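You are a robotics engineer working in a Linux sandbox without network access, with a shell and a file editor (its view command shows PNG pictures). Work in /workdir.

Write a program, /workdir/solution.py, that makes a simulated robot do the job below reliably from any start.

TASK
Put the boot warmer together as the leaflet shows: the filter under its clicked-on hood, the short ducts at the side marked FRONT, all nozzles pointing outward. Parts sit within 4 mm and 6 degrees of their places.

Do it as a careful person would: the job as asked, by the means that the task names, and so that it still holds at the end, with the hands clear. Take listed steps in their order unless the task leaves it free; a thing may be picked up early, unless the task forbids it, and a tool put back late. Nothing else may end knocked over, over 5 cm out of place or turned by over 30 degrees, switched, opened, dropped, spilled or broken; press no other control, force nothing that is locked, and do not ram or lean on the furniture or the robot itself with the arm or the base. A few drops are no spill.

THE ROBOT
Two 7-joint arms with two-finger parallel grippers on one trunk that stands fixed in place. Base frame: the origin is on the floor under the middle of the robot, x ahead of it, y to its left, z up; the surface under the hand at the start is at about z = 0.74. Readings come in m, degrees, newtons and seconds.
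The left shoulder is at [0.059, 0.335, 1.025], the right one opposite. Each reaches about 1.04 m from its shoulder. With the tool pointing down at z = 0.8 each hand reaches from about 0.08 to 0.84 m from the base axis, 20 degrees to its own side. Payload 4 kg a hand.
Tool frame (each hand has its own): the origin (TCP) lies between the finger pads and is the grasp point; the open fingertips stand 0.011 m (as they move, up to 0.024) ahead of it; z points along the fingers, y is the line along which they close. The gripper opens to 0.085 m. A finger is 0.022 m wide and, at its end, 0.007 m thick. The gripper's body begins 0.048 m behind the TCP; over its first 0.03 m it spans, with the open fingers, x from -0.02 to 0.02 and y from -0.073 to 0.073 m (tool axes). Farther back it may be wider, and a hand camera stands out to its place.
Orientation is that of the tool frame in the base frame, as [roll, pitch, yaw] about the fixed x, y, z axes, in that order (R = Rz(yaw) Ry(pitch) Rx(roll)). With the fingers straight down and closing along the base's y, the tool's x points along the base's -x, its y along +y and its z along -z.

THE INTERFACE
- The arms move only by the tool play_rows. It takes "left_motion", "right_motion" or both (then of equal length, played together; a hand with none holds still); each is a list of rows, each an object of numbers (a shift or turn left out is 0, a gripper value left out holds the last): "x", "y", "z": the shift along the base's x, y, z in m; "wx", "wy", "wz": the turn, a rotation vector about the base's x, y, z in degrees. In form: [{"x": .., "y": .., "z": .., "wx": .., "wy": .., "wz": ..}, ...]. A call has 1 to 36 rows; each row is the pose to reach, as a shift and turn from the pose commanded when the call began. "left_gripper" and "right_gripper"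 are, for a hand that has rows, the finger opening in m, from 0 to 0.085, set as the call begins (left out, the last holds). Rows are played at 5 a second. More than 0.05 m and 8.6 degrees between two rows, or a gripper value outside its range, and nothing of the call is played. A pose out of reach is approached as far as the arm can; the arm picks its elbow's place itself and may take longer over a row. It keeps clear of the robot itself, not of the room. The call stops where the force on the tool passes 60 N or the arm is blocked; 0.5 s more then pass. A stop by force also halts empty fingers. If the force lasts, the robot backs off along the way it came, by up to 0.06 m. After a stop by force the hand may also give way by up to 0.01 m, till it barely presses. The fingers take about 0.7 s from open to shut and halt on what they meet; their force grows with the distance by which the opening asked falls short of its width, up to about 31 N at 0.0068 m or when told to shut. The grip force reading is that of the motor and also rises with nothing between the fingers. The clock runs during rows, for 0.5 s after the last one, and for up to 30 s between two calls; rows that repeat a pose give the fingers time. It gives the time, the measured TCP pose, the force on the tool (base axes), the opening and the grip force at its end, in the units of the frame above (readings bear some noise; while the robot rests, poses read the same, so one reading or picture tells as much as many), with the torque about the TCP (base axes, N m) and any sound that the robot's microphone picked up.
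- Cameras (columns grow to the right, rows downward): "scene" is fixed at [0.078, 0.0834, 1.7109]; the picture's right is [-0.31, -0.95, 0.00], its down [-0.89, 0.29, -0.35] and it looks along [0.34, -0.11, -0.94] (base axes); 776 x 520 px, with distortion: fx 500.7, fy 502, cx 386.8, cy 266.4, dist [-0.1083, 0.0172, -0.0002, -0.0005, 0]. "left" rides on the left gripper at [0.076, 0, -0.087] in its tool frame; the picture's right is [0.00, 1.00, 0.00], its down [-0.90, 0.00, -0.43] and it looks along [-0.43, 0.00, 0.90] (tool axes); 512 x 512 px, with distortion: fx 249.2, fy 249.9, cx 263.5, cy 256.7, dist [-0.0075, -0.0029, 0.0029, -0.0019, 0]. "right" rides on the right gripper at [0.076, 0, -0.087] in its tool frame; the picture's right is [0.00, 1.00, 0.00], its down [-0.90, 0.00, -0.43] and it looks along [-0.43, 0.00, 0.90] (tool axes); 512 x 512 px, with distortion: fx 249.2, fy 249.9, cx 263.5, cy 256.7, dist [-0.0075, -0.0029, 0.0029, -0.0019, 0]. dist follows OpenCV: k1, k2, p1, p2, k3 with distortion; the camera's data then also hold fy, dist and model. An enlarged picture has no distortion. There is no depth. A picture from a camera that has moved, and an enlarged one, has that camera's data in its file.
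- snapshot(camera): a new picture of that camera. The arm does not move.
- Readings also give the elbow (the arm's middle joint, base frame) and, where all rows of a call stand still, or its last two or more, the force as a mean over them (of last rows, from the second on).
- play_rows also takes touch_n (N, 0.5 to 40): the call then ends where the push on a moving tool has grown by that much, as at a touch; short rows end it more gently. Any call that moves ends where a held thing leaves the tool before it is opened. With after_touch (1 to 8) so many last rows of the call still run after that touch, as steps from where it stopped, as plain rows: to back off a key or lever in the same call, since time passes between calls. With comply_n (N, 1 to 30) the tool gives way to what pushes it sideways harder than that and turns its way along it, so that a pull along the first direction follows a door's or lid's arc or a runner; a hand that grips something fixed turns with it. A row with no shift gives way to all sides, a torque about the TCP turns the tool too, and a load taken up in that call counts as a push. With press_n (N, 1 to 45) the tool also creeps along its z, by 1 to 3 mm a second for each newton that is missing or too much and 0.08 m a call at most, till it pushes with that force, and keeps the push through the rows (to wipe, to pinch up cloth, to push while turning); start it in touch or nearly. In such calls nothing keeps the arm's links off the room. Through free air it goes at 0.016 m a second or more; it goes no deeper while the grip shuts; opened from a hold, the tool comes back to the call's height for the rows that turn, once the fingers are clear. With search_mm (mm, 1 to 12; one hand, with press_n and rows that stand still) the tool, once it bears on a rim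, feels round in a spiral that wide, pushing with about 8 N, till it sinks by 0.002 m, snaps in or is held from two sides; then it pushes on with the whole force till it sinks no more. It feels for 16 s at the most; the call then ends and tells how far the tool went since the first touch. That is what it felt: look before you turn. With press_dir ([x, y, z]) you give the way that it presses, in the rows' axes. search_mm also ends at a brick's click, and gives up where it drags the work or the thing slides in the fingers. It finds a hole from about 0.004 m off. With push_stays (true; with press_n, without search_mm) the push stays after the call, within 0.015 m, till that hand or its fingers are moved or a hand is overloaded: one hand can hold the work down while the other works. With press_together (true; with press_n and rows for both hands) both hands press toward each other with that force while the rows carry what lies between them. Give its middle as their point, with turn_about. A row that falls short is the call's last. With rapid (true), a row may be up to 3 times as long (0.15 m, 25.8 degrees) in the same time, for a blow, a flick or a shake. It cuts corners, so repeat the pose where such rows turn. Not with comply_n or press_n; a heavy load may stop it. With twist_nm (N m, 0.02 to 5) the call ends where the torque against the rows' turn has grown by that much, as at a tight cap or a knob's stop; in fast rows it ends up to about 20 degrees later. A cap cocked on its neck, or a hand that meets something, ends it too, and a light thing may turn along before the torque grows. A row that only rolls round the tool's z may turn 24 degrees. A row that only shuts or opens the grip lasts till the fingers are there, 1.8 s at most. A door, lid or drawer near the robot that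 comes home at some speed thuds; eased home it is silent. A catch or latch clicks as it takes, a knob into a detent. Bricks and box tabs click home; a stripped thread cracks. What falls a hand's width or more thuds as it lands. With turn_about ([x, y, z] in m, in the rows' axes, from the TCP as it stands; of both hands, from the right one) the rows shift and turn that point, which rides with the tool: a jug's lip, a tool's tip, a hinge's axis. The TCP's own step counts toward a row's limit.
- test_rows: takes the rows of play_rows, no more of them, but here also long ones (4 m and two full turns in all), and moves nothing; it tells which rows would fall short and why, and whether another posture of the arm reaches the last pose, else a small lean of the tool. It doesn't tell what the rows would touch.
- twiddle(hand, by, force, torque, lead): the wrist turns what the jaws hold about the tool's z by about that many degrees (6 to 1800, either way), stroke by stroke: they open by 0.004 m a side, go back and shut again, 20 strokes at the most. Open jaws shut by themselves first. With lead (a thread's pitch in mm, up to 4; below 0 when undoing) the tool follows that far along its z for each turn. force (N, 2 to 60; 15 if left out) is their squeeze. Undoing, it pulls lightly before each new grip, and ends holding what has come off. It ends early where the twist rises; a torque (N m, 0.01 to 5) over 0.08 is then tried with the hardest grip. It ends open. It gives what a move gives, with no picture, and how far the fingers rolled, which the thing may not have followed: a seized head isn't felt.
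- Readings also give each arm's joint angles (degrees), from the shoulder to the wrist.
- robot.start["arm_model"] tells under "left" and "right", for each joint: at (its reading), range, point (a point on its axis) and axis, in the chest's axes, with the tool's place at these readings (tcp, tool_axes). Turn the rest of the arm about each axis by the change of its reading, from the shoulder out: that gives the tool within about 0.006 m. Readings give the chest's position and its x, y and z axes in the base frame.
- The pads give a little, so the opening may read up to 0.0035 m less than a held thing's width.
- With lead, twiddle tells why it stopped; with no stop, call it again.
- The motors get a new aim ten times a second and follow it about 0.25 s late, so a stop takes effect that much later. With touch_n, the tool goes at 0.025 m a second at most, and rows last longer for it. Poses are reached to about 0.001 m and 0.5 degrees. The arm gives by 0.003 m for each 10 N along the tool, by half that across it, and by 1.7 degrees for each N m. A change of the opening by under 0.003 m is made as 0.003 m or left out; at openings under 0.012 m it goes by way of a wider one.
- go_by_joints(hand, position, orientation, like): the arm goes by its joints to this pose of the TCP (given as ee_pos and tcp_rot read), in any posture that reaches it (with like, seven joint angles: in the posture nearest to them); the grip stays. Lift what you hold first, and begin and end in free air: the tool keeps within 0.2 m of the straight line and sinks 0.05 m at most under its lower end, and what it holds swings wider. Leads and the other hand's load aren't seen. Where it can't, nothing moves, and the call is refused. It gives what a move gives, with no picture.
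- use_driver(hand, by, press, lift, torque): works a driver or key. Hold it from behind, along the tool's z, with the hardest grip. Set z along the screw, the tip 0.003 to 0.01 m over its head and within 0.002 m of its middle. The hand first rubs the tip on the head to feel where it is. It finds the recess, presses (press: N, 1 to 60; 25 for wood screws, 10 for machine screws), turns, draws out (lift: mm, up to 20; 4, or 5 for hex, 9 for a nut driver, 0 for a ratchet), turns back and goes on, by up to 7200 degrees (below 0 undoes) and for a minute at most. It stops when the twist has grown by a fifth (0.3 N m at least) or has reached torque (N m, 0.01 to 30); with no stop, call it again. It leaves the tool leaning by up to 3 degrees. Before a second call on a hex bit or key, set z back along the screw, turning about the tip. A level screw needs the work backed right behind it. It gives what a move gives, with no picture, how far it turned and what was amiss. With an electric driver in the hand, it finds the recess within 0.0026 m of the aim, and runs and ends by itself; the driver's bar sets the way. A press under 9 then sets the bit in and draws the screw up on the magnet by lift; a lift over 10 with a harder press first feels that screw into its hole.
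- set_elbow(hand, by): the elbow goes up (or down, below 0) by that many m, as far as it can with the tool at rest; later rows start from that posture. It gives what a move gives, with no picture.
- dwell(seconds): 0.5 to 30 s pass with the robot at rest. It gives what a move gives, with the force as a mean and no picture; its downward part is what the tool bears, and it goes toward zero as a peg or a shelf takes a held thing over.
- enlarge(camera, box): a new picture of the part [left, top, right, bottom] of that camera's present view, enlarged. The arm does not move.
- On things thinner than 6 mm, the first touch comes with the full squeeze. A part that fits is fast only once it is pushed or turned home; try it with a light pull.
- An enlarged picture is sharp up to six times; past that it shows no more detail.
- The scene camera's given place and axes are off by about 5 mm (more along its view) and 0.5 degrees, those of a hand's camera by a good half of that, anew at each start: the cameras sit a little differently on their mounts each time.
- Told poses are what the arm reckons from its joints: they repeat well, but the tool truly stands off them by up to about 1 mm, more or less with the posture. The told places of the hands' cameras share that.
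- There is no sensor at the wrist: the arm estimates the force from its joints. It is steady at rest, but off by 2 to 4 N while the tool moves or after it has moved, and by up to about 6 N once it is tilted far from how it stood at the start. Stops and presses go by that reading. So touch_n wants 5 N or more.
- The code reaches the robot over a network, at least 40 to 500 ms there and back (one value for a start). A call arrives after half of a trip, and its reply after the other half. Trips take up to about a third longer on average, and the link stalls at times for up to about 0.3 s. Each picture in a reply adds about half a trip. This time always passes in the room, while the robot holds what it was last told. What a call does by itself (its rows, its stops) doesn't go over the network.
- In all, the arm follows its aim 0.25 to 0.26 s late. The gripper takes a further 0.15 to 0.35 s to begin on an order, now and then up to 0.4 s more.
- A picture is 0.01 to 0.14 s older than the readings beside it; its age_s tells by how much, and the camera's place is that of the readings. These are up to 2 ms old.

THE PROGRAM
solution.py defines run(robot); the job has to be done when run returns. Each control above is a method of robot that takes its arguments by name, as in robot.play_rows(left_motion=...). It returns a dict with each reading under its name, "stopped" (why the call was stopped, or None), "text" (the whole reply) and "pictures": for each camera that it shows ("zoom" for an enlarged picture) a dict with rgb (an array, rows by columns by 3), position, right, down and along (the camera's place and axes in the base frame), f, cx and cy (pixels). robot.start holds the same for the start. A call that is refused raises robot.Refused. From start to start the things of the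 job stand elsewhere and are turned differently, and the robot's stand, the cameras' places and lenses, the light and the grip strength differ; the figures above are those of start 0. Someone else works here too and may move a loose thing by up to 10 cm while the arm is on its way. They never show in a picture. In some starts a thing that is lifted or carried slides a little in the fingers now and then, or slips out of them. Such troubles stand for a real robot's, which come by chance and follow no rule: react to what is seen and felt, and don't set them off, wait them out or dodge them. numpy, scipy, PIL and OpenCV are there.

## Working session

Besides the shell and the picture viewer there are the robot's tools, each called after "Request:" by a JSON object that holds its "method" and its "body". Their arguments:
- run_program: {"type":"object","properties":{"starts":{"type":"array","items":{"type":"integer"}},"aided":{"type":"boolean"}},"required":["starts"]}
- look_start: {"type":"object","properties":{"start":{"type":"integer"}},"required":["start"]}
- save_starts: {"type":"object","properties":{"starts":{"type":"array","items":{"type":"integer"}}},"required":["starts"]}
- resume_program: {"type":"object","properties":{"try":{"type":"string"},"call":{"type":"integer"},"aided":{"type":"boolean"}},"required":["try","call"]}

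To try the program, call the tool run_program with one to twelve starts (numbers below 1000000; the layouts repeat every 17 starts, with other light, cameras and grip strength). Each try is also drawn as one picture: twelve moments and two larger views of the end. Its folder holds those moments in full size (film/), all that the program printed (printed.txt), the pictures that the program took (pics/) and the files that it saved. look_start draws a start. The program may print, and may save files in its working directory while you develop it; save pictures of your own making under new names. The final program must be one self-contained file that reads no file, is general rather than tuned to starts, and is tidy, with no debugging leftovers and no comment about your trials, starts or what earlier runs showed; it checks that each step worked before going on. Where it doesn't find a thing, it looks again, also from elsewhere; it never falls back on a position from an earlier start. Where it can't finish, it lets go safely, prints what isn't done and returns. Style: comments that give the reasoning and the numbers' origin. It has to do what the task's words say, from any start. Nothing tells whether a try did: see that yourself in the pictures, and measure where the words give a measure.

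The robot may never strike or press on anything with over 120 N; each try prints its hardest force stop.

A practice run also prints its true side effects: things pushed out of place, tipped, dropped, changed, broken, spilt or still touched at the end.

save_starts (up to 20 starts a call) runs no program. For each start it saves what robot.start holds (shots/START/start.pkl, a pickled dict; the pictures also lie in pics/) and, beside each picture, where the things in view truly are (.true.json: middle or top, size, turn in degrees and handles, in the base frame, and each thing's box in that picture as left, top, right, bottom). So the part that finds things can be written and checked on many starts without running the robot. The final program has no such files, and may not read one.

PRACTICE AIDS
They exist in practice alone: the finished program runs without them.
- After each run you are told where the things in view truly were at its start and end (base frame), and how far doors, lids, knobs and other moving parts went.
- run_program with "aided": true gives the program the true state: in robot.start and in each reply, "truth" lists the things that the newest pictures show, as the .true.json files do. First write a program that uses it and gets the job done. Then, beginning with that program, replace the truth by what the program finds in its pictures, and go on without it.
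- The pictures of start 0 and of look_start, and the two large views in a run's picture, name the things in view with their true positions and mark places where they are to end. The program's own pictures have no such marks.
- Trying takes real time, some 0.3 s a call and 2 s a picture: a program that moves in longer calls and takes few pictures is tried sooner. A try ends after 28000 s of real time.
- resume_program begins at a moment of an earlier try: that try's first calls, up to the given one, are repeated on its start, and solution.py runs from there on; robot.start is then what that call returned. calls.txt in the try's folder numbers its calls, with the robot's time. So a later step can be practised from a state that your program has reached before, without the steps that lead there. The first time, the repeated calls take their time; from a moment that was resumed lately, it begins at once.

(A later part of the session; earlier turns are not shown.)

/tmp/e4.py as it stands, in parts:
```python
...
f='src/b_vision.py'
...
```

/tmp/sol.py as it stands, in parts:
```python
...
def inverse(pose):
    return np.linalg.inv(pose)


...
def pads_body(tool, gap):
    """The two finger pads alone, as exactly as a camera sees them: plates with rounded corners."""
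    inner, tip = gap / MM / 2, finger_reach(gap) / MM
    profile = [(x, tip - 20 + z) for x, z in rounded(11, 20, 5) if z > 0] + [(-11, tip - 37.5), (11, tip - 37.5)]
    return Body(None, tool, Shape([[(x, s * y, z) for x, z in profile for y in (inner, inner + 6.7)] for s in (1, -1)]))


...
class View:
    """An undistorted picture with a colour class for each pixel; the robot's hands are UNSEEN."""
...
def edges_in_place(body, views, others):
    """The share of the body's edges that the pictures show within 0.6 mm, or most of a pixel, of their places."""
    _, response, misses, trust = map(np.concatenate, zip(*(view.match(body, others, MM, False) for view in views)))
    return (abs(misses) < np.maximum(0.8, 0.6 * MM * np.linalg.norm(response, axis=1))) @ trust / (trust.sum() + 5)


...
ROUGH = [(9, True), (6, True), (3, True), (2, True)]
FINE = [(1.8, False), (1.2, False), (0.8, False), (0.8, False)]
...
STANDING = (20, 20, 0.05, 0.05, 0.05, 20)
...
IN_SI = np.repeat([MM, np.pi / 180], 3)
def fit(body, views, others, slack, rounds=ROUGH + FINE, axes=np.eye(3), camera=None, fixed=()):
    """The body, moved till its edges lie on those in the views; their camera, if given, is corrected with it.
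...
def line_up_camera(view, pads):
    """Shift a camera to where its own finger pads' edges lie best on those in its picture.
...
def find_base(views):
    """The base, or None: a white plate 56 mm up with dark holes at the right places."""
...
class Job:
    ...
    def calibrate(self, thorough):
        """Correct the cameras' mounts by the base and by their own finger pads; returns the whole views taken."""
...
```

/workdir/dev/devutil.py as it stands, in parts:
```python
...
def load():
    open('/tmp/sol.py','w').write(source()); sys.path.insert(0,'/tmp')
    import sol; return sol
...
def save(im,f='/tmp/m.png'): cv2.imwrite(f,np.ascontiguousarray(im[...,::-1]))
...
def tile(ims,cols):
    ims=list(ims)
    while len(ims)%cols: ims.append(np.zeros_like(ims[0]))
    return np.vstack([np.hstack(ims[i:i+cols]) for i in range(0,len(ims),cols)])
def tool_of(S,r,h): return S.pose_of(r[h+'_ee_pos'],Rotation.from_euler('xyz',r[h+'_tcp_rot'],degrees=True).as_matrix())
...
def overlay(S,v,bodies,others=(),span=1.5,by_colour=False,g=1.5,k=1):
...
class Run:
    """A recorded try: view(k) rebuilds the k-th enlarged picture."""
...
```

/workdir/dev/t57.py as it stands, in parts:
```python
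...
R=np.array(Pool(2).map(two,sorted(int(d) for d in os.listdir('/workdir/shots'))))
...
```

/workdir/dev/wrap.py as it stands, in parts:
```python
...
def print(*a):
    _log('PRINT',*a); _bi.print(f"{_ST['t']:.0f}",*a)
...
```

```bash
cd /workdir/dev && cat src/d_arm.py; cat wrap.py
```

```text
# ---------------------------------------------------------------- the arms

# From the arm model: shoulder to elbow, elbow to wrist, and wrist to TCP.
UPPER_ARM, FOREARM, HAND_LENGTH = 0.4208, 0.3143, 0.3095
# Shoulder-to-wrist distances that the arm follows; stretched straight it would be 0.735.
NEAREST, FARTHEST = 0.28, 0.722
# The wrist's bend stops at 117 degrees, and posture() can put it a few too low.
MOST_BEND = 113
# With the elbow right over the shoulder the first joint has no defined angle and wanders off to its stop.
ELBOW_OUT = 15
# With a raised wrist this far from the shoulder, the elbow is well in front of it. Work begins from there, so that
# the shoulder afterwards leans back instead of winding round.
ELBOW_AHEAD = 0.58
# A move by the joints may sink 50 mm; from this height the fingertips then still clear the leaflet (1.005).
HIGH = 1.11
# The hand comes to a part and leaves it along its fingers, over this distance.
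STAND_OFF = 70 * MM
# Room under a travelling hand and its load, which can slide down by the pads' length (36 mm) and still be held.
LEEWAY = 42 * MM


def shoulder(side):
    return np.array([0.059, 0.335 * SIDE[side], 1.025])


def hand_down(position, heading, tilt=0):
    """Fingers down, with the camera on the heading's side and the hand leaning that way by tilt."""
    return pose_of(position, turn(Z, heading) @ turn(Y, tilt) @ turn(X, 180))


def upright(tool):
    return hand_down(tool[:3, 3], bearing(tool[:3, 1]) + 90)


def at_height(tool, height):
    return shifted(tool, (height - tool[2, 3]) * Z)


def drawn_back(tool, distance):
    return tool @ pose_of(-distance * Z)


def posture(side, tools):
    """With the elbow up and a little out: the wrists, their distances from the shoulder, and the joint angles."""
    wrists = tools[..., :3, 3] - HAND_LENGTH * tools[..., :3, 2]
    length = np.linalg.norm(wrists - shoulder(side), axis=-1, keepdims=True)
    outward = unit(wrists - shoulder(side))
    along = (UPPER_ARM ** 2 - FOREARM ** 2 + length ** 2) / (2 * length)
    up = unit(Z - outward * outward[..., 2:])
    up = unit(up + np.tan(np.radians(ELBOW_OUT)) * SIDE[side] * np.cross(up, outward))
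    elbow = outward * along + up * np.sqrt(np.maximum(UPPER_ARM ** 2 - along ** 2, MM ** 2))
    links = [Z, unit(elbow), unit(outward * length - elbow), tools[..., :3, 2]]
    hinges = [Y, *(unit(np.cross(a, b)) for a, b in itertools.pairwise(links)), -tools[..., :3, 1]]
    # The chain rolls about each link and bends about each hinge; the right arm's readings are mirrored.
    chain = [vector for pair in zip(hinges, links) for vector in pair] + hinges[-1:]
    joints = np.stack([np.arctan2((np.cross(a, b) * axis).sum(-1), (a * b).sum(-1))
                       for a, axis, b in zip(chain, chain[1:], chain[2:])], -1)
    return wrists, length[..., 0], np.degrees(joints) * [-SIDE[side], 1, SIDE[side], 1, SIDE[side], 1, SIDE[side]]


def within_reach(side, tool, nearest=NEAREST):
    """The pose, if the arm can follow it; else shifted level to or from the shoulder, its fingers turned outward."""
    for _ in range(20):
        line = tool[:3, 3] - HAND_LENGTH * tool[:3, 2] - shoulder(side)
        least, most = np.sqrt(np.maximum(np.square([nearest, FARTHEST]) - line[2] ** 2, 0.01))
        radius = np.linalg.norm(line[:2])
        tool = shifted(tool, [*(line[:2] * (np.clip(radius, least, most) / radius - 1)), 0])
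        if posture(side, tool)[2][5] < MOST_BEND:
            break
        tool = pose_of(tool[:3, 3], turn(unit(np.cross(line, Z)), 3) @ tool[:3, :3])
    return tool


def line_between(start, goal, swing=0.0, step=35 * MM):
    """Poses from start to goal, no more than a row apart, that swing by so many degrees about the vertical."""
    rest = turn_between(start, pose_of(rotation=turn(Z, -swing)) @ goal)
    shift = goal[:3, 3] - start[:3, 3]
    count = int(np.ceil(max(np.linalg.norm(shift) / step, np.hypot(swing, np.linalg.norm(rest)) / 7.5, 1) - 1e-6))
    return [pose_of(start[:3, 3] + shift * s, turn(Z, swing * s) @ turn(rest, s) @ start[:3, :3])
            for s in np.arange(1, count + 1) / count]


class Link:
    """Passes calls on to the robot, and keeps the latest readings and whether a click has been heard."""

    def __init__(self, robot):
        self.robot, self.readings, self.clicked = robot, dict(robot.start), False

    def call(self, control, **arguments):
        try:
            reply = getattr(self.robot, control)(**arguments)
        except self.robot.Refused as refusal:
            raise Trouble(f"a call was refused ({refusal})") from refusal
        self.readings.update(reply)
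        self.clicked |= any(sound in str(reply.get("heard")) for sound in ("snap", "click"))
        return reply


class Arm:
    """One arm with its gripper and camera."""

    def __init__(self, link, side):
        self.link, self.side = link, side
        self.held = None  # the part in the fingers, posed in the tool frame
        self.entry = self.tool  # where the last move by the joints ended
        picture = self.picture([0, 0, 512, 512])
        self.camera = Camera(picture)
        self.mount = inverse(self.tool) @ told_pose(picture)
        self.focal, self.middle = picture["f"], np.array([picture["cx"], picture["cy"]])

    def reading(self, name):
        return self.link.readings[f"{self.side}_{name}"]

    @property
    def tool(self):
        axes = Rotation.from_euler("xyz", self.reading("tcp_rot"), degrees=True)
        return pose_of(self.reading("ee_pos"), axes.as_matrix())

    @property
    def gap(self):
        return self.reading("finger_gap")

    def load(self, tool=None):
        """The held part, if any, in a list, as it stands with the tool at that pose."""
        return [self.held.at((self.tool if tool is None else tool) @ self.held.pose)] if self.held else []

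    def moving(self, tool):
        return [hand_body(tool, self.gap)] + self.load(tool)

    def picture(self, frame):
        return self.link.call("enlarge", camera=self.side, box=frame)["pictures"]["zoom"]

    def picture_of(self, *bodies):
        """A picture of these bodies, enlarged up to five times; without any, the whole picture."""
        if not bodies:
            return self.picture([0, 0, 512, 512])
        local = carry(inverse(self.tool @ self.mount), np.vstack([body.corners for body in bodies]))
        pixels = np.clip(self.middle + self.focal * local[:, :2] / np.maximum(local[:, 2:], MM), 0, 512)
        size = int(np.clip(1.15 * np.ptp(pixels, axis=0).max() + 24, 104, 512))
        corner = np.clip((pixels.min(0) + pixels.max(0) - size) / 2, 0, 512 - size).astype(int)
        return self.picture([*corner.tolist(), *(corner + size).tolist()])

    def play(self, poses, gap=None, **options):
        """Run through the poses; returns why the arm stopped early, or None."""
        if gap is not None:
            options[self.side + "_gripper"] = float(gap)
        # 20 rows turn by 150 degrees at most, so their rotation vectors are unambiguous.
        for first in range(0, len(poses), 20):
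            now = self.tool
            if first and apart(now, poses[first - 1])[0] > 20 * MM:
                return "out of reach"
            batch = line_between(now, poses[first]) + poses[first + 1:first + 20]
            rows = [dict(zip(("x", "y", "z", "wx", "wy", "wz"),
                             map(float, [*(pose[:3, 3] - now[:3, 3]), *turn_between(now, pose)]))) for pose in batch]
            stop = self.link.call("play_rows", **{self.side + "_motion": rows}, **options)["stopped"]
            # The thinnest part is 14 mm thick.
            if self.held and (self.gap < 6 * MM or "left the tool" in str(stop)):
                kind, self.held = self.held.kind, None
                raise Trouble(f"the {kind} slipped out of the fingers")
            if stop:
                return stop
        return None

    def follow(self, poses, gap=None, **options):
        """Move through free air; any stop or falling short is trouble."""
        poses = [self.tool] + [within_reach(self.side, pose) for pose in poses]
        poses = [pose for pair in itertools.pairwise(poses) for pose in line_between(*pair, step=45 * MM)]
        stop = self.play(poses, gap, **options)
        distance, angle = apart(self.tool, poses[-1])
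        if stop or distance > 20 * MM or angle > 6:
            raise Trouble(f"the {self.side} hand did not get through: {stop or 'out of reach'}")

    def move(self, goal, gap=None, step=35 * MM):
        """Go straight to a pose and come to rest; the two extra rows let the arm's lag run out."""
        self.follow(line_between(self.tool, goal, step=step) + [goal] * 2, gap)

    def settle(self, goal):
        """Go to a pose as exactly as the arm can, correcting by the pose that it reports."""
        for _ in range(3):
            distance, angle = apart(self.tool, goal)
            if distance < 0.4 * MM and angle < 0.3:
                return
            self.move(goal)
        distance, angle = apart(self.tool, goal)
        if distance > 2 * MM or angle > 1.5:
            raise Trouble(f"the {self.side} hand cannot take up its pose")

    def feel_to(self, goal):
        """Go slowly to a pose until something is touched; returns how much of the way is then left."""
        way = unit(goal[:3, 3] - self.tool[:3, 3])
        # 8 N is well over the force reading's error, and in rows of 3 mm the arm's lag adds little to it.
        self.play(line_between(self.tool, goal, step=3 * MM), touch_n=8)
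        return (goal[:3, 3] - self.tool[:3, 3]) @ way

    def press(self, force, **options):
        self.play([self.tool] * 4, press_n=force, press_dir=[0, 0, -1], **options)

    def press_till_click(self, forces):
        for force in forces:
            self.press(force)
            if self.link.clicked:
                break
        # A push leaves the arm's aim well under its pose; this takes most of that back.
        self.press(6)

    def set_gap(self, gap):
        self.play([self.tool], gap)

    def way_across(self, start, goal):
        """The shortest way between two poses that keeps the wrist's joints off their stops (117 and 175 degrees)."""
        swing = wrap(bearing(goal[:3, 1]) - bearing(start[:3, 1]))
        a, b, ways = upright(start), upright(goal), []
        for turned in swing + np.array([0, -360, 360]):
            ways += [line_between(start, goal, turned),
                     line_between(start, a) + line_between(a, b, turned) + line_between(b, goal)]

        def excess(way):
            joints = posture(self.side, np.array(way))[2]
            rolls = np.unwrap([self.reading("joint angles")[6], *joints[:, 6]], period=360)[1:]
            bends = joints[:, 5]
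            return max(abs(rolls).max() - 168, bends.max() - MOST_BEND, 15 - bends.min(), 0) + len(way) / 20

        return min(ways, key=excess)

    def travel(self, goal, skyline):
        """Go to the lowest clear pose over goal, keeping low, so that a load that slips has not far to fall."""
        way = [self.tool] + self.way_across(self.tool, goal)
        heights = np.array([self.tool[2, 3]] + [0] * (len(way) - 2) + [goal[2, 3]])
        # Where the arm can follow a pose depends on its height, and the height needed on where it is.
        for _ in range(3):
            poses = [within_reach(self.side, at_height(pose, max(height, min(heights[[0, -1]]))))
                     for pose, height in zip(way, heights)]
            needed = [pose[2, 3] + LEEWAY - GRID.headroom(self.moving(pose), skyline) for pose in poses]
            heights = np.maximum(heights, needed)
            # One rise and one descent are enough.
            heights = np.minimum(np.maximum.accumulate(heights), np.maximum.accumulate(heights[::-1])[::-1])
        # Each step is made at the greater height of its two ends.
        across = [at_height(pose, height) for pose, height in zip(way, ndimage.maximum_filter1d(heights, 3))]
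        end = at_height(goal, heights[-1])
        self.follow(line_between(way[0], across[0]) + across + line_between(across[-1], end) + [end] * 2)

    def rise(self):
        """Go straight up from among the things, and stand the hand upright."""
        # A wrist at its stop may end the first stage early; the second frees it.
        with contextlib.suppress(Trouble):
            self.follow(line_between(self.tool, at_height(self.tool, max(self.tool[2, 3], 1.02))))
        try:
            self.follow(line_between(self.tool, at_height(upright(self.tool), HIGH)))
        except Trouble:
            # A shoulder that has wound up to its stop unwinds on the way back.
            self.follow(self.way_across(self.tool, self.entry), touch_n=15)

    def swing_over(self, goal):
        """Take the empty hand high over a pose by its joints, which also sets the elbow where posture() has it."""
        if self.tool[2, 3] < HIGH - 30 * MM:
            self.rise()
        goal = within_reach(self.side, goal if goal[2, 3] > HIGH - 30 * MM else at_height(upright(goal), HIGH))
        joints = posture(self.side, goal)[2]
        if abs(joints[0]) + abs(joints[2]) > 180:
            # An elbow behind the shoulder is reached by leaning back, not by winding the shoulder up to its stops.
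            joints[:3] = wrap(joints[0] + 180), -joints[1], wrap(joints[2] + 180)
        try:
            self.link.call("go_by_joints", hand=self.side, position=goal[:3, 3].tolist(), like=joints.tolist(),
                           orientation=Rotation.from_matrix(goal[:3, :3]).as_euler("xyz", degrees=True).tolist())
        except Trouble:
            self.follow(self.way_across(self.tool, goal))
        self.move(goal)
        self.entry = goal


# ================= development logging (not part of the final program) =================
import pickle as _pk, time as _tm, traceback as _tb, builtins as _bi
_LOG=open('log.txt','w'); _REC=[]; _T0=_tm.time(); _ST={'t':0,'truth':None,'pic':0}
_KIND={'boot warmer base':'base','long air duct':'long duct','short air duct':'short duct','orange nozzle':'nozzle','charcoal filter':'filter','filter hood':'hood'}
def _log(*a):
    _LOG.write(f"[{_ST['t']:6.1f} c{len(_REC)} p{_ST['pic']}] "+' '.join(str(x) for x in a)+'\n'); _LOG.flush()
def print(*a):
    _log('PRINT',*a); _bi.print(f"{_ST['t']:.0f}",*a)
def _r(v,k=1e3,d=1): return np.round(np.asarray(v,float)*k,d).tolist()
def _vs(b):
    T=[t for t in _ST['truth'] or [] if _KIND.get(t['name'])==b.kind]
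    if not T: return ''
    t=min(T,key=lambda t:np.linalg.norm(np.array(t['centre'])-b.centre))
    return f"vs truth {_r(b.centre-t['centre'])} yaw {(bearing(b.pose[:3,0])-t['yaw']+90)%180-90:.1f} lean {lean_of(b):.1f}/{t['tilt']}"
class _Robot:
    def __init__(s,r): s._r=r; s.start=r.start; s.Refused=r.Refused
    def __getattr__(s,name):
        f=getattr(s._r,name)
        def call(**k):
            try: r=f(**k)
            except s.Refused as e:
                _log('REFUSED',name,e); _REC.append((name,k,None)); raise
            _ST['t']=r.get('t',_ST['t'])
            if r.get('truth'): _ST['truth']=r['truth']+[t for t in _ST['truth'] or [] if not any(u['name']==t['name'] and np.linalg.norm(np.subtract(u['centre'],t['centre']))<.03 for u in r['truth'])][:15]
            q={a:b for a,b in r.items() if a!='pictures'}
            if r.get('pictures'):
                _ST['pic']+=1
                q['pictures']={c:{a:b for a,b in p.items() if a!='rgb'} for c,p in r['pictures'].items()}
            _REC.append((name,k,q))
            if name!='play_rows' and (r.get('heard') or r['stopped']): _log('  ',name,r['stopped'],r.get('heard'))
            if name=='play_rows' and ((r['stopped'] and 'as much as was asked' not in r['stopped']) or r.get('heard') or 'press_n' in k):
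                h='left' if 'left_motion' in k else 'right'
                _log('   play',{a:b for a,b in k.items() if 'motion' not in a},'z',_r(r[h+'_ee_pos']),'F',r[h+'_contact_force'],(r['stopped'] or '')[:90],'HEARD '+str(r['heard']) if r.get('heard') else '',[l[:150] for l in r['text'].split('\n') if 'first touch' in l] or '')
            return r
        return call
def _hook(owner,name,after=None,before=None):
    f=owner[name] if isinstance(owner,dict) else getattr(owner,name)
    def g(*a,**k):
        c=before(*a,**k) if before else None
        r=f(*a,**k)
        if after: after(r,c,*a,**k)
        return r
    if isinstance(owner,dict): owner[name]=g
    else: setattr(owner,name,g)
_SC=[]
_hook(globals(),'agreement',lambda r,c,*a:_SC.append(round(float(r[0]),2)))
def _tilt(t): return int(round(np.degrees(np.arcsin(-t[2,0]))))
_hook(Job,'next_plan',lambda r,c,j,place:_log(f'PLAN place {place}',r[0].part.kind,'direct' if r[1] else 'DETOUR',r[0].side,'w',_r(r[0].grip.width),'tilt',_tilt(r[0].part.pose@r[0].grip.pose),_tilt(r[0].goal.pose@r[0].grip.pose),'from',_r(r[0].part.centre,d=0),f'lean {lean_of(r[0].part):.0f}','to',_r(r[0].goal.centre,d=0),f'lean {lean_of(r[0].goal):.0f}',f'real {_tm.time()-_T0:.0f}'))
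def _clr(*a,**k): _SC.clear()
_hook(globals(),'refit',lambda r,c,b,*a,**k:_log('  refit',b.kind,_r(r.centre-b.centre),f'{apart(r.pose,b.pose)[1]:.1f}',_SC[-3:],_vs(r)),_clr)
def _held(r,c,j,arm,v):
    _log('  held',_r(arm.held.centre-c.centre),'turn',_r(turn_between(c.pose,arm.held.pose),1),'n',len(_SC)-9,max(_SC[:9]),max(_SC[9:]),round(float(edges_in_place(arm.load()[0],[v],j.scene.bodies())),2),_vs(arm.load()[0]))
def _held0(j,arm,v): _SC.clear(); return arm.held
_hook(globals(),'offset',lambda r,c,a,b:_ST.__setitem__('off',(_r(a.centre-b.centre),round(float(r[1]),1))))
_hook(Job,'find_held',_held,_held0)
_hook(Arm,'feel_to',lambda r,c,arm,g:_log('  feel',_r(r),'F',arm.reading('contact_force')))
_hook(Arm,'set_gap',lambda r,c,arm,g:g==0 and _log('  gap',_r(arm.gap)))
def _sw(r,c,arm,g):
    j=np.array(arm.reading('joint angles')); m=posture(arm.side,arm.tool)[2]
    if abs(j-m).max()>25: _log('  swing',arm.side,j.round(),m.round())
_hook(Arm,'swing_over',_sw)
_hook(Scene,'stray_area',lambda r,c,*a:_log('  stray',int(r)) if r>150 else None)
def _seated(r,c,g,views,o,n=0):
    if len(views)<=2: _log('  seated?',g.kind,_SC[-1],_ST['off'],r is not None and _vs(r))
    else: _ST.setdefault('ss',[]).append(_SC[-1] if r else -_SC[-1])
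_hook(globals(),'seated_fit',_seated)
_hook(Scene,'__init__',lambda r,c,s,views,far,b,e:_log('SCENE',len(views),'views; base',_r(b.centre),f'{bearing(b.pose[:3,0]):.1f}','seated',sorted(s.seated),_ST['ss'][-10:],'loose',' '.join(f"{p.kind[:2]}{_r(p.centre,d=0)}{int(lean_of(p))}/{float(agreement(p,views,s.bodies(but=p))[0]):.2f}".replace('.0,',',').replace('.0]',']').replace(' ','') for p in s.loose)))
_EP=[]
_hook(globals(),'edges_in_place',lambda r,c,*a:_EP.append(round(float(r),2)))
_hook(globals(),'stayed_behind',lambda r,c,*a:_log('  lift',bool(r),_EP[-7:]))
_PADS=[]
_hook(globals(),'line_up_camera',lambda r,c,v,p:_PADS.append((v,p)))
_hook(Job,'calibrate',lambda r,c,j,t:_log('CAL',[_r(a.camera.error/IN_SI,1,2) for a in j.arms.values()],[round(float(edges_in_place(p,[v],[])),2) for v,p in _PADS[-2:]]))
_hook(globals(),'right_way_up',lambda r,c,p,*a:COLOUR[p.kind]==GREY and _wayup(_SC[-(4 if p.kind=='hood' else 2):]))
def _wayup(s):
    if max(s[1:])>s[0]-.1: _log('  way up',s)
def _look(r,c,arm,*b):
    j=_ST.get('job'); sc=j and j.scene
    _ST.setdefault('views',{})[_ST['pic']]=dict(side=arm.side,tool=arm.tool,gap=arm.gap,hands=[(a.tool,a.gap) for a in j.arms.values()],error=arm.camera.error.copy(),table=arm.camera.table,held=arm.held and (arm.held.kind,arm.held.pose),loads=[(x.kind,x.pose) for a in j.arms.values() for x in a.load()],bodies=sc and [(x.kind,x.pose) for x in sc.bodies()],seated=sc and list(sc.seated),call=len(_REC))
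_hook(Arm,'picture_of',_look)
_CHAOS=None
def _chaos(robot):
    rng=np.random.default_rng(int(abs(robot.start['left_ee_pos'][0])*1e4+robot.start['pictures'].get('scene',{'f':0})['f']*100)); left=dict(_CHAOS)
    trav=Arm.travel; pick=Job.pick
    def travel(arm,goal,sky):
        k=arm.held and arm.held.kind; j=_ST['job']
        if k and sky.min()<.9 and left.get(k,0)>0 and j.direct_now and rng.uniform()<left[k]:
            left[k]-=1; fol=arm.follow
            def cut(poses,gap=None):
                del arm.follow
                n=max(2,int(len(poses)*rng.uniform(.1,.7))); poses=poses[:n]; t=poses[-1]
                fol(poses+[t]*2)
                tip=t@pose_of(rotation=turn(Y if rng.uniform()<.6 else X,rng.choice([-1,1])*rng.uniform(12,25)))
                if GRID.headroom(arm.moving(tip),sky)>.01:
                    with contextlib.suppress(Trouble): arm.move(tip)
                arm.held=None; arm.set_gap(.085); _log('CHAOS drop',k,_r(arm.tool[:3,3]))
                raise Trouble('dropped on purpose')
            arm.follow=cut
        return trav(arm,goal,sky)
    mv=Arm.move
    def move(arm,goal,gap=None,step=.035):
        if step==.01 and arm.held and left.get('slide',0)>0 and rng.uniform()<.5:
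            left['slide']-=1; h=arm.held; deep=finger_reach(arm.gap)-h.corners[:,2].min(); s=min(rng.uniform(.014,.03),deep-.005); _log('CHAOS slide',_r(s))
            arm.held=None; arm.set_gap(arm.gap+.008); mv(arm,shifted(arm.tool,s*Z)); arm.set_gap(0); arm.held=h
        return mv(arm,goal,gap,step)
    Arm.move=move
    def pk(j,arm,plan,**k):
        if left.get('moved',0)>0 and rng.uniform()<.15:
            left['moved']-=1; a=rng.uniform(0,360); d=rng.uniform(.015,.1)*turn(Z,a)@X
            plan.part.pose=shifted(plan.part.pose,d); _log('CHAOS belief',plan.part.kind,_r(d))
        return pick(j,arm,plan,**k)
    _hook(Job,'next_plan',lambda r,c,j,place:setattr(j,'direct_now',r[1]))
    ins=Job.insert; sg=Job.seat_goal; ptc=Arm.press_till_click; fill=Job.fill; ft=Arm.feel_to
    def insert(j,arm,place,goal):
        if place in left.get('base',[]):
            left['base']=[p for p in left['base'] if p!=place]; d=pose_of(rng.uniform(.02,.08)*turn(Z,rng.uniform(0,360))@X)
            j.scene.move_base(j.scene.base.at(d@j.scene.base.pose)); goal=goal.at(d@goal.pose); _log('CHAOS base',_r(d[:3,3]))
        if place==1 and left.get('soft'):
            mode=left['soft']; left['soft']=0; arm.press_till_click=lambda f:_log('CHAOS no press')
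            if mode==2:
                off=pose_of([0.0012*rng.choice([-1,1]),0.0012*rng.choice([-1,1]),0],turn(Z,rng.choice([-1,1])*rng.uniform(.5,1.5))); j.seat_goal=lambda p,l:(lambda g:g.at(g.pose@off))(sg(j,p,l)); _log('CHAOS off',_r(off[:3,3]))
            try: return ins(j,arm,place,goal)
            finally:
                del arm.press_till_click
                if mode==2: del j.seat_goal
        return ins(j,arm,place,goal)
    def fl(j,place):
        if place>left.get('last',99): raise KeyError('enough')
        return fill(j,place)
    if left.get('soft'): left['soft']=int(rng.integers(1,3)) if left['soft']==3 else left['soft']
    Job.insert=insert; Job.fill=fl
    Arm.travel=travel; Job.pick=pk
def run(robot):
    if _CHAOS: _chaos(robot)
    try:
        j=Job(_Robot(robot)); _ST['job']=j
        if _CHAOS and _CHAOS.get('clicked'): j.link.clicked=True
        if _CHAOS and _CHAOS.get('entry'): j.arms['right'].entry=hand_down(_CHAOS['entry'][:3],_CHAOS['entry'][3])
        j.assemble()
    except KeyError as e:
        _log(_tb.format_exc()[-100:])
    except Exception:
        _log(_tb.format_exc()); _bi.print(_tb.format_exc()[-600:])
    finally:
        _log('END real',round(_tm.time()-_T0))
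        _pk.dump(dict(rec=_REC,views=_ST.get('views'),start={k:v for k,v in robot.start.items() if k!='pictures'}),open('rec.pkl','wb'))
```

```bash
cd /workdir/dev && cat > t69.py <<'EOF'
# exact replay of the first calibration of a recorded try
from devutil import *
S=load(); R=Run(S,sys.argv[1])
np.set_printoptions(suppress=True,precision=2,linewidth=160)
class Fake:
    class Refused(Exception): pass
    def __init__(s): s.start=R.start; s.i=0; s.p=0
    def __getattr__(s,name):
        def call(**k):
            n,kk,r=R.rec[s.i]; s.i+=1
            assert n==name,(n,name,s.i)
            if r is None: raise s.Refused('x')
            r=dict(r)
            if n=='enlarge':
                p=dict(r['pictures']['zoom']); p['rgb']=cv2.imread(R.files[s.p])[...,::-1].copy(); s.p+=1; r['pictures']={'zoom':p}
            return r
        return call
cm=S.correct_mount; ims=[]
def hook(close,pads,views,base):
    ok=cm(close,pads,views,base)
    b=S.fit(base,views,[],S.STANDING,[(7,False),(4,False),(2,False)]+S.FINE)
    F=[S.fit(b,[v],[],S.STANDING,S.FINE) for v in views]
    print(ok,close.camera.error/S.IN_SI,'pads',round(S.edges_in_place(pads,[close],[]),2),'joint',np.array([S.edges_in_place(b,[v],[]) for v in views]),'alone',np.array([S.edges_in_place(f,[v],[]) for f,v in zip(F,views)]),[( (f.centre-b.centre)[:2]*1e3) for f in F],base.centre*1e3,b.centre*1e3)
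    ims.extend([S.overlay(S,close,[pads])]+[S.overlay(S,v,[b]) for v in views])
    return ok
S.correct_mount=hook
j=S.Job(Fake())
for _ in range(2):
    try: j.calibrate(False); break
    except S.Trouble as e: print(e)
save(cv2.resize(tile(ims,4),None,fx=.8,fy=.8))
EOF
timeout 500 python3 t69.py 038_start314159
```

```text
False [-0.83  4.85 -1.1   0.38  0.79 -1.01] pads 0.61 joint [0.71 0.44 0.55] alone [0.69 0.42 0.61] [array([-0. ,  0.1]), array([ 0.18, -0.11]), array([-0.12, -0.1 ])] [561.66 127.94 770.  ] [559.2  124.92 770.01]Traceback (most recent call last):
  File "/workdir/dev/t69.py", line 29, in <module>
    try: j.calibrate(False); break
         ~~~~~~~~~~~^^^^^^^
  File "/tmp/sol.py", line 1564, in calibrate
    if not correct_mount(close_up, pads, views, base) and not thorough:
           ~~~~~~~~~~~~~^^^^^^^^^^^^^^^^^^^^^^^^^^^^^
  File "/workdir/dev/t69.py", line 24, in hook
    ims.extend([S.overlay(S,close,[pads])]+[S.overlay(S,v,[b]) for v in views])
                ^^^^^^^^^
AttributeError: module 'sol' has no attribute 'overlay'
```

```bash
cd /workdir/dev && sed -i 's/S\.overlay/overlay/g' t69.py && timeout 500 python3 t69.py 038_start314159
```

```text
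False [-0.83  4.85 -1.1   0.38  0.79 -1.01] pads 0.61 joint [0.71 0.44 0.55] alone [0.69 0.42 0.61] [array([-0. ,  0.1]), array([ 0.18, -0.11]), array([-0.12, -0.1 ])] [561.66 127.94 770.  ] [559.2  124.92 770.01]
the views of the base do not agree
True [-0.01  4.24 -0.57  0.15  0.57 -0.31] pads 0.75 joint [0.69 0.58 0.65] alone [0.7  0.57 0.64] [array([0.01, 0.01]), array([ 0.09, -0.01]), array([-0.08, -0.03])] [561.59 127.97 770.  ] [557.54 123.61 770.01]
True [ 4.09  4.14  2.95  0.02  0.31 -0.24] pads 0.77 joint [0.74 0.77 0.77] alone [0.82 0.77 0.79] [array([0.22, 0.01]), array([-0.03,  0.06]), array([-0.03, -0.07])] [561.59 127.97 770.  ] [557.41 121.4  770.01]
```

View /tmp/m.png

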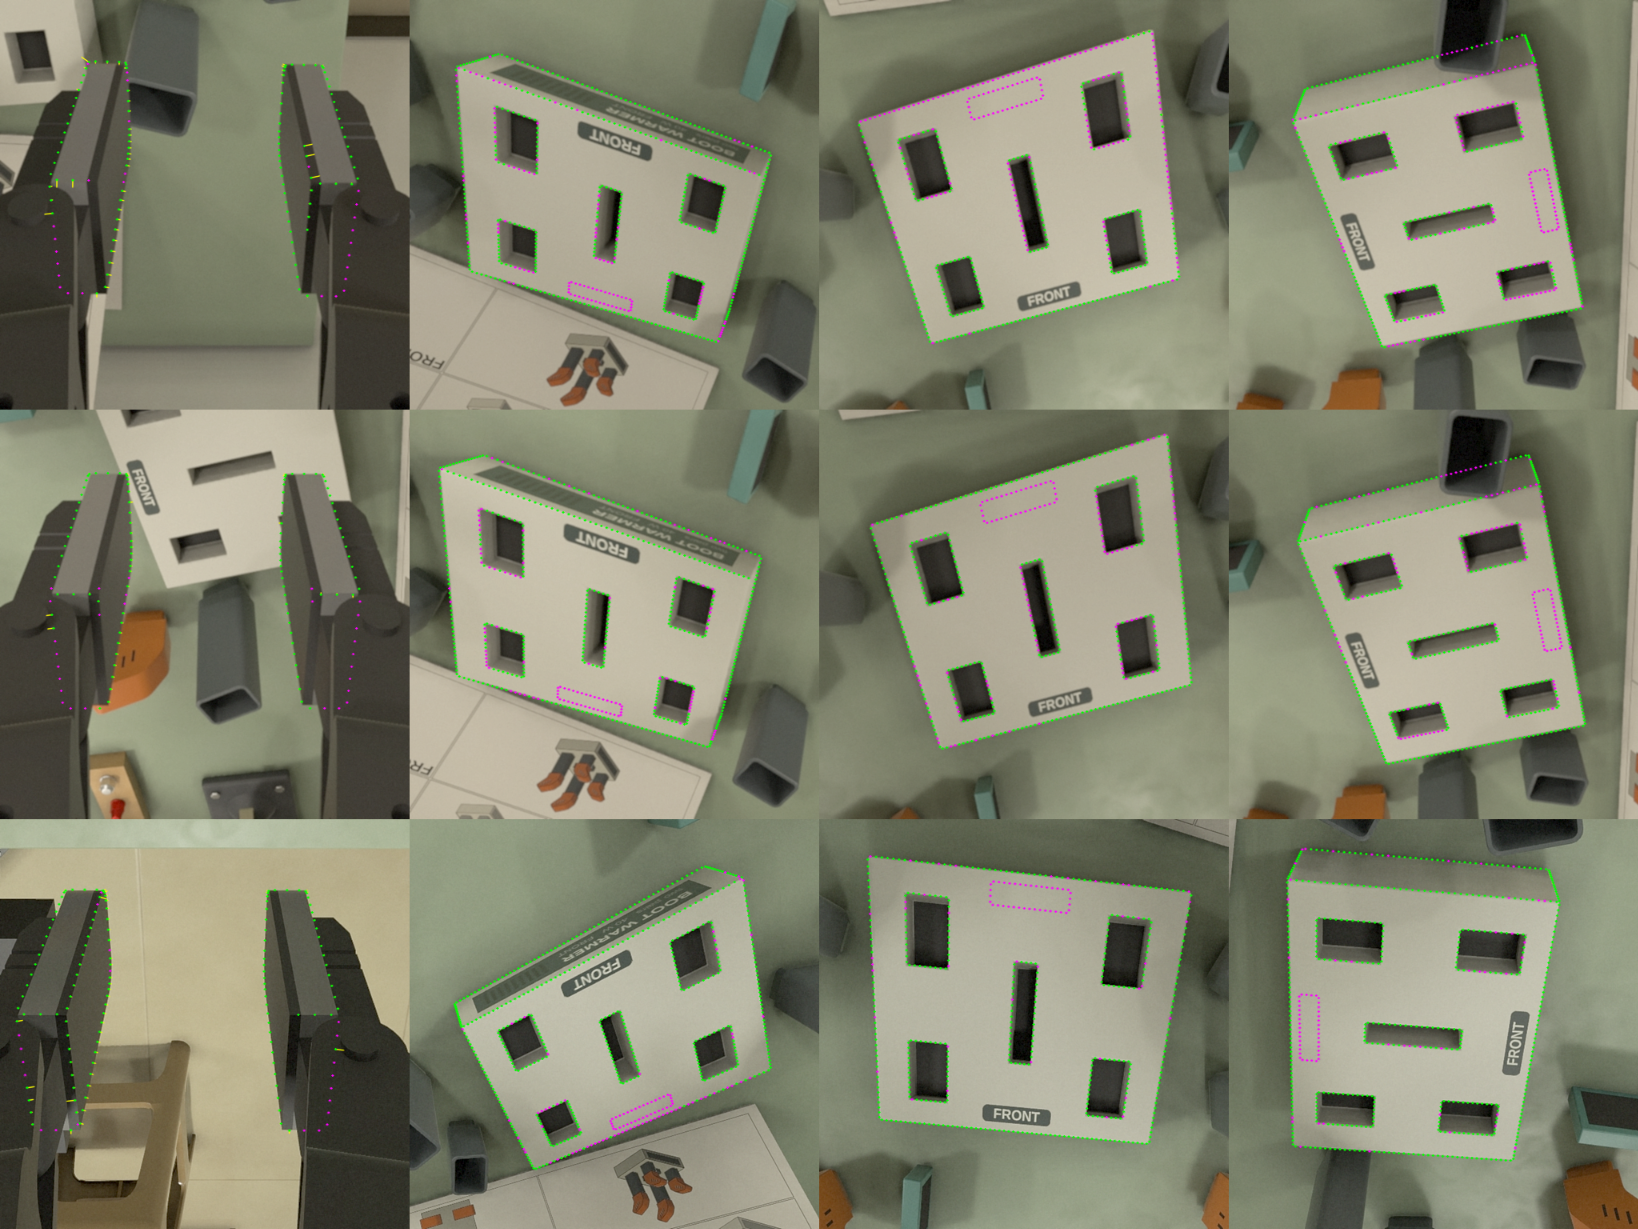

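```bash
cd /workdir/dev && nproc; ls ../runs | tail -45 | tr '\n' ' '; cat t67.py; sed -n 60,125p src/c_scene.py
```

```text
2
026_start3403 026_start3404 026_start3405 026_start3406 026_start3407 026_start3408 032_start3405 032_start5020 032_start6009 032_start6044 033_start3409 033_start3410 033_start3411 033_start3412 033_start3413 033_start3414 033_start3415 033_start3416 033_start5020 034_start3417 034_start3418 034_start3419 034_start3420 034_start3421 034_start3422 034_start3423 034_start3424 034_start3425 035_start3426 035_start3427 035_start3428 035_start3429 035_start3430 035_start3431 035_start3432 035_start3433 036_start3419 036_start3426 036_start3428 036_start3431 037_start271828 037_start314159 037_start577215 038_start314159 038_start3429 # which measure tells a true calibration from a false lock?
from devutil import *
S=load()
from sol import *
C={r['name']:r for r in pickle.load(open('/tmp/t63.pkl','rb'))}
rounds=[(7, False), (4, False), (2, False)] + FINE
def one(name):
    R=Run(S,name); cams={}; rng=np.random.default_rng(len(name)+int(name.split('start')[1]))
    def view(j):
        v=R.view(j); v.camera=cams.setdefault(v.side,v.camera); return v
    W=[view(j) for j in range(7,19,2)]
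    for c in cams.values(): c.error=np.zeros(6)
    b0=find_base(W); true=Body(*R.info[21]['bodies'][0]); out=[]
    E=[view(j) for j in range(8,19,2)]
    for j,side in ((5,'left'),(6,'right')):
        n=[i for i,r in enumerate(R.rec) if r is R.pics[j-1]][0]; r=R.rec[n-1][2]
        p=dict(R.pics[j-1][2]['pictures']['zoom']); p['rgb']=cv2.imread(R.files[j-1])[...,::-1].copy()
        cu,pads=View(p,cams[side],[]),pads_body(tool_of(S,r,side),r[side+'_finger_gap'])
        own=[v for v in E if v.side==side]; c=cams[side]
        for d in (0,12,15,20,40):
            g=b0 if d==0 else true.at(shifted(true.pose,d*MM*turn(Z,rng.uniform(0,360))@X)@pose_of(rotation=turn(Z,rng.normal()*1)))
            c.error=np.zeros(6)
            b=fit(g,own,[],STANDING,rounds,camera=c)[0]; line_up_camera(cu,pads); b=fit(b,own,[],STANDING,rounds,camera=c,fixed=[(cu,pads)])[0]
            e=abs((c.error-C[name]['errs'][1][side])/IN_SI)
            al=[fit(b,[v],[],STANDING,FINE)[0] for v in own]
            out.append([d,(e[:3].max()>1.5)|(e[3:].max()>.3),np.linalg.norm(b.centre-true.centre)*1e3,min(edges_in_place(b,[v],[]) for v in own),min(edges_in_place(a,[v],[]) for a,v in zip(al,own)),np.linalg.norm(b0.centre-true.centre)*1e3])
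    return out
from multiprocessing import Pool
np.set_printoptions(suppress=True,precision=2,linewidth=160)
A=np.array([x for r in Pool(2).map(one,sorted(C),1) for x in r]); print('first guess off',np.sort(A[::10,5])[-6:])
B=A[A[:,0]==0]; print('true guess: wrong',B[:,1].sum(),'lowest',np.sort(B[:,3])[:8],np.sort(B[:,4])[:8])
B=A[(A[:,0]>0)&(A[:,1]==1)]; print('wrong',len(B),'highest',np.sort(B[:,3])[-14:],np.sort(B[:,4])[-14:])

    def spread(self, heights, radius):
        """For each cell, the greatest height within radius."""
        size = 2 * round(radius / self.step) + 1
        return cv2.dilate(heights, cv2.getStructuringElement(cv2.MORPH_ELLIPSE, (size, size)))

    def headroom(self, bodies, heights):
        """How far the bodies stand over a map of heights."""
        points = np.vstack([carry(body.pose, body.shape.points) for body in bodies])
        return (points[:, 2] - heights[self.cell(points)]).min()


GRID = Grid(4 * MM)
LAYER, LAYERS = 6 * MM, 40


def find_base(views):
    """The base, or None: a white plate 56 mm up with dark holes at the right places."""
    level, shape = TABLE_Z + BASE_TOP * MM, SHAPES["base"]
    labels = np.array([view.onto_plane(view.labels, GRID, level, UNSEEN) for view in views])
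    seen = np.maximum((labels != UNSEEN).sum(0), 1)
    white, table, dark = ((np.isin(labels, which).sum(0) / seen).astype(np.float32)
                          for which in (WHITE, TABLE, (GREY, ORANGE, TEAL)))
    cells = np.stack(np.mgrid[-36:37, -36:37, :1], -1)[:, :, 0] * GRID.step
    # The robot's own grey stand can pass for white too, but the base has 0.3 and more of table in 340 mm around it.
    amid_table = np.minimum(ndimage.uniform_filter(table, int(0.34 / GRID.step), mode="constant") / 0.3, 1)
    guesses = []
    for yaw in range(0, 180, 4):
        x, y = abs(cells @ turn(Z, yaw) / MM)[..., :2].transpose(2, 0, 1)
        holes = (abs(x - SOCKET_X) < 11) & (abs(y - SOCKET_Y) < 17) | (x < 6) & (y < 28)
        top, rim = (x < 98) & (y < 76) & ~holes, (x < 116) & (y < 94) & ((x > 102) | (y > 80))
        holes, top, rim = (mask / mask.sum() for mask in (holes, top, rim))
        score = (cv2.filter2D(white, -1, top - holes / 2 - rim / 2) + cv2.filter2D(dark, -1, holes / 2)
                 - cv2.filter2D(table, -1, top + holes)) * amid_table
        cell = np.unravel_index(score.argmax(), score.shape)
        guesses.append((score[cell], yaw, GRID.points[cell]))
    score, yaw, middle = max(guesses, key=lambda guess: guess[0])
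    # A blank sheet such as the leaflet scores under 0.4, the base with every part on it over 0.5.
    if score < 0.45:
        return None
    return fit(Body("base", pose_of([*middle, TABLE_Z], turn(Z, yaw)), shape), views, [], STANDING,
               [(8, False), (5, False), (3, False), (2, False)])


def reconcile(views, base):
    """Move each arm's views so that they agree on the base's place; the two arms' errors can differ by 4 mm."""
    for camera in {view.camera for view in views}:
        own = [view for view in views if view.camera is camera]
        seen = fit(base, own, [], STANDING, [(4, False), (2.5, False)] + FINE)
        for view in own:
            view.told = base.pose @ inverse(seen.pose) @ view.told


def face_front(base, views):
    """The base with its -y toward the dark FRONT label, or None if the label doesn't show."""
    strip = np.array(box(np.linspace(-20, 20, 15), (-3, 0, 3), (0,)))
    contrasts = []
    for way in ALIKE["base"]:
        ratios = []
        for view in views:
            # The label's place is compared with the white beside it, which shares its light and shade.
            spots = [view.project(carry(base.pose @ way, (LABEL + shift * Y + strip) * MM))[0] for shift in (0, 13)]
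            pixels = np.array(spots, np.float32)
            labels = cv2.remap(view.labels, pixels, None, cv2.INTER_NEAREST, borderValue=UNSEEN)
            light = np.median(cv2.remap(view.rgb[..., 1], pixels, None, cv2.INTER_LINEAR), axis=1)
            if (labels != UNSEEN).all() and (labels[1] == WHITE).mean() > 0.8:
```

```bash
cd /workdir/dev && cat > t70.py <<'EOF'
# stress: larger mount errors; which search finds the true calibration most often?
from devutil import *
S=load()
from sol import *
C={r['name']:r for r in pickle.load(open('/tmp/t63.pkl','rb'))}
R0=[(7, False), (4, False), (2, False)] + FINE
def mk(first,second=R0):
    def f(cu,pads,own,b):
        c=cu.camera
        b=fit(b,own,[],STANDING,first,camera=c); line_up_camera(cu,pads); b=fit(b,own,[],STANDING,second,camera=c,fixed=[(cu,pads)])
        return min(edges_in_place(fit(b,[v],[],STANDING,FINE),[v],[]) for v in own)
    return f
V={'now':mk(R0),'colour':mk([(12,True),(7,True)]+R0),'rough':mk(ROUGH[:2]+R0[1:]),'wide':mk([(12,False)]+R0),'colour2':mk([(12,True),(7,True)]+R0[1:],[(12,True),(7,True)]+R0[1:])}
def one(name):
    R=Run(S,name); cams={}; rng=np.random.default_rng(len(name)+int(name.split('start')[1]))
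    def view(j):
        v=R.view(j); v.camera=cams.setdefault(v.side,v.camera); return v
    W=[view(j) for j in range(7,19,2)]; E=[view(j) for j in range(8,19,2)]; CU={}
    for j,side in ((5,'left'),(6,'right')):
        n=[i for i,r in enumerate(R.rec) if r is R.pics[j-1]][0]; r=R.rec[n-1][2]
        p=dict(R.pics[j-1][2]['pictures']['zoom']); p['rgb']=cv2.imread(R.files[j-1])[...,::-1].copy()
        CU[side]=View(p,cams[side],[]),pads_body(tool_of(S,r,side),r[side+'_finger_gap']); CU[side][0].side=side
    allv=W+E+[c for c,_ in CU.values()]
    for s in cams: cams[s].error=C[name]['errs'][1][s]
    true=[v.pose for v in allv]; out=[]
    for trial in range(2):
        want={s:C[name]['errs'][1][s] if trial==0 else rng.normal(size=6)*np.array([3,3,4,.45,.45,.45])*IN_SI for s in cams}
        for s in cams: cams[s].error=want[s]
        for v,t in zip(allv,true): v.told=t@inverse(v.camera.correction)
        for c in cams.values(): c.error=np.zeros(6)
        b0=find_base(W)
        if b0 is None: print('no base',name,[w/IN_SI for w in want.values()]); continue
        for s in cams:
            row=[trial]
            for f in V.values():
                cams[s].error=np.zeros(6); q=f(*CU[s],[v for v in E if v.side==s],b0)
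                e=abs((cams[s].error-want[s])/IN_SI); row+=[(e[:3].max()>1.5)|(e[3:].max()>.35),q]
            out.append(row)
    return out
from multiprocessing import Pool
np.set_printoptions(suppress=True,precision=2,linewidth=160)
print('real spread',np.array([e/IN_SI for c in C.values() for e in c['errs'][1].values()]).std(0))
A=np.array([x for r in Pool(2).map(one,sorted(C),1) for x in r]); pickle.dump(A,open('/tmp/t70.pkl','wb'))
for t in (0,1):
    B=A[A[:,0]==t]; print('trial',t,len(B))
    for i,k in enumerate(V):
        w,q=B[:,1+2*i]>0,B[:,2+2*i]; print(' ',k,'wrong',w.sum(),'of them passed',(w&(q>.45)).sum(),'right but refused',(~w&(q<=.45)).sum())
EOF
OMP_NUM_THREADS=1 timeout 3000 python3 t70.py
```

```text
real spread [1.63 1.55 3.57 0.18 0.21 0.23]multiprocessing.pool.RemoteTraceback: 
"""
Traceback (most recent call last):
  File "/workdir/dev/t70.py", line 36, in one
    cams[s].error=np.zeros(6); q=f(*CU[s],[v for v in E if v.side==s],b0)
                                 ~^^^^^^^^^^^^^^^^^^^^^^^^^^^^^^^^^^^^^^^
  File "/workdir/dev/t70.py", line 10, in f
    b=fit(b,own,[],STANDING,first,camera=c); line_up_camera(cu,pads); b=fit(b,own,[],STANDING,second,camera=c,fixed=[(cu,pads)])
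                                                                        ~~~^^^^^^^^^^^^^^^^^^^^^^^^^^^^^^^^^^^^^^^^^^^^^^^^^^^^^
  File "/tmp/sol.py", line 475, in fit
    points, response, miss, trust = view.match(target, others, reach * MM, by_colour)
                                    ~~~~~~~~~~^^^^^^^^^^^^^^^^^^^^^^^^^^^^^^^^^^^^^^^
  File "/tmp/sol.py", line 411, in match
    evidence = (labels == COLOUR[body.kind]).astype(float)
                          ~~~~~~^^^^^^^^^^^
KeyError: None
"""

The above exception was the direct cause of the following exception:

Traceback (most recent call last):
  File "/workdir/dev/t70.py", line 43, in <module>
    A=np.array([x for r in Pool(2).map(one,sorted(C),1) for x in r]); pickle.dump(A,open('/tmp/t70.pkl','wb'))
                           ~~~~~~~~~~~^^^^^^^^^^^^^^^^^
KeyError: None
```

```bash
cd /workdir/dev && sed -i "s/'colour2':mk(\[(12,True),(7,True)\]+R0\[1:\],\[(12,True),(7,True)\]+R0\[1:\])/'wide2':mk([(12,False)]+R0,[(12,False)]+R0)/" t70.py && grep -n "^V=" t70.py && OMP_NUM_THREADS=1 timeout 3000 python3 t70.py
```

```text
13:V={'now':mk(R0),'colour':mk([(12,True),(7,True)]+R0),'rough':mk(ROUGH[:2]+R0[1:]),'wide':mk([(12,False)]+R0),'wide2':mk([(12,False)]+R0,[(12,False)]+R0)}
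real spread [1.63 1.55 3.57 0.18 0.21 0.23]
trial 0 108
  now wrong 0 of them passed 0 right but refused 0
  colour wrong 14 of them passed 0 right but refused 0
  rough wrong 3 of them passed 0 right but refused 0
  wide wrong 0 of them passed 0 right but refused 0
  wide2 wrong 0 of them passed 0 right but refused 0
trial 1 108
  now wrong 3 of them passed 0 right but refused 1
  colour wrong 18 of them passed 0 right but refused 0
  rough wrong 21 of them passed 0 right but refused 2
  wide wrong 0 of them passed 0 right but refused 1
  wide2 wrong 0 of them passed 0 right but refused 0
```

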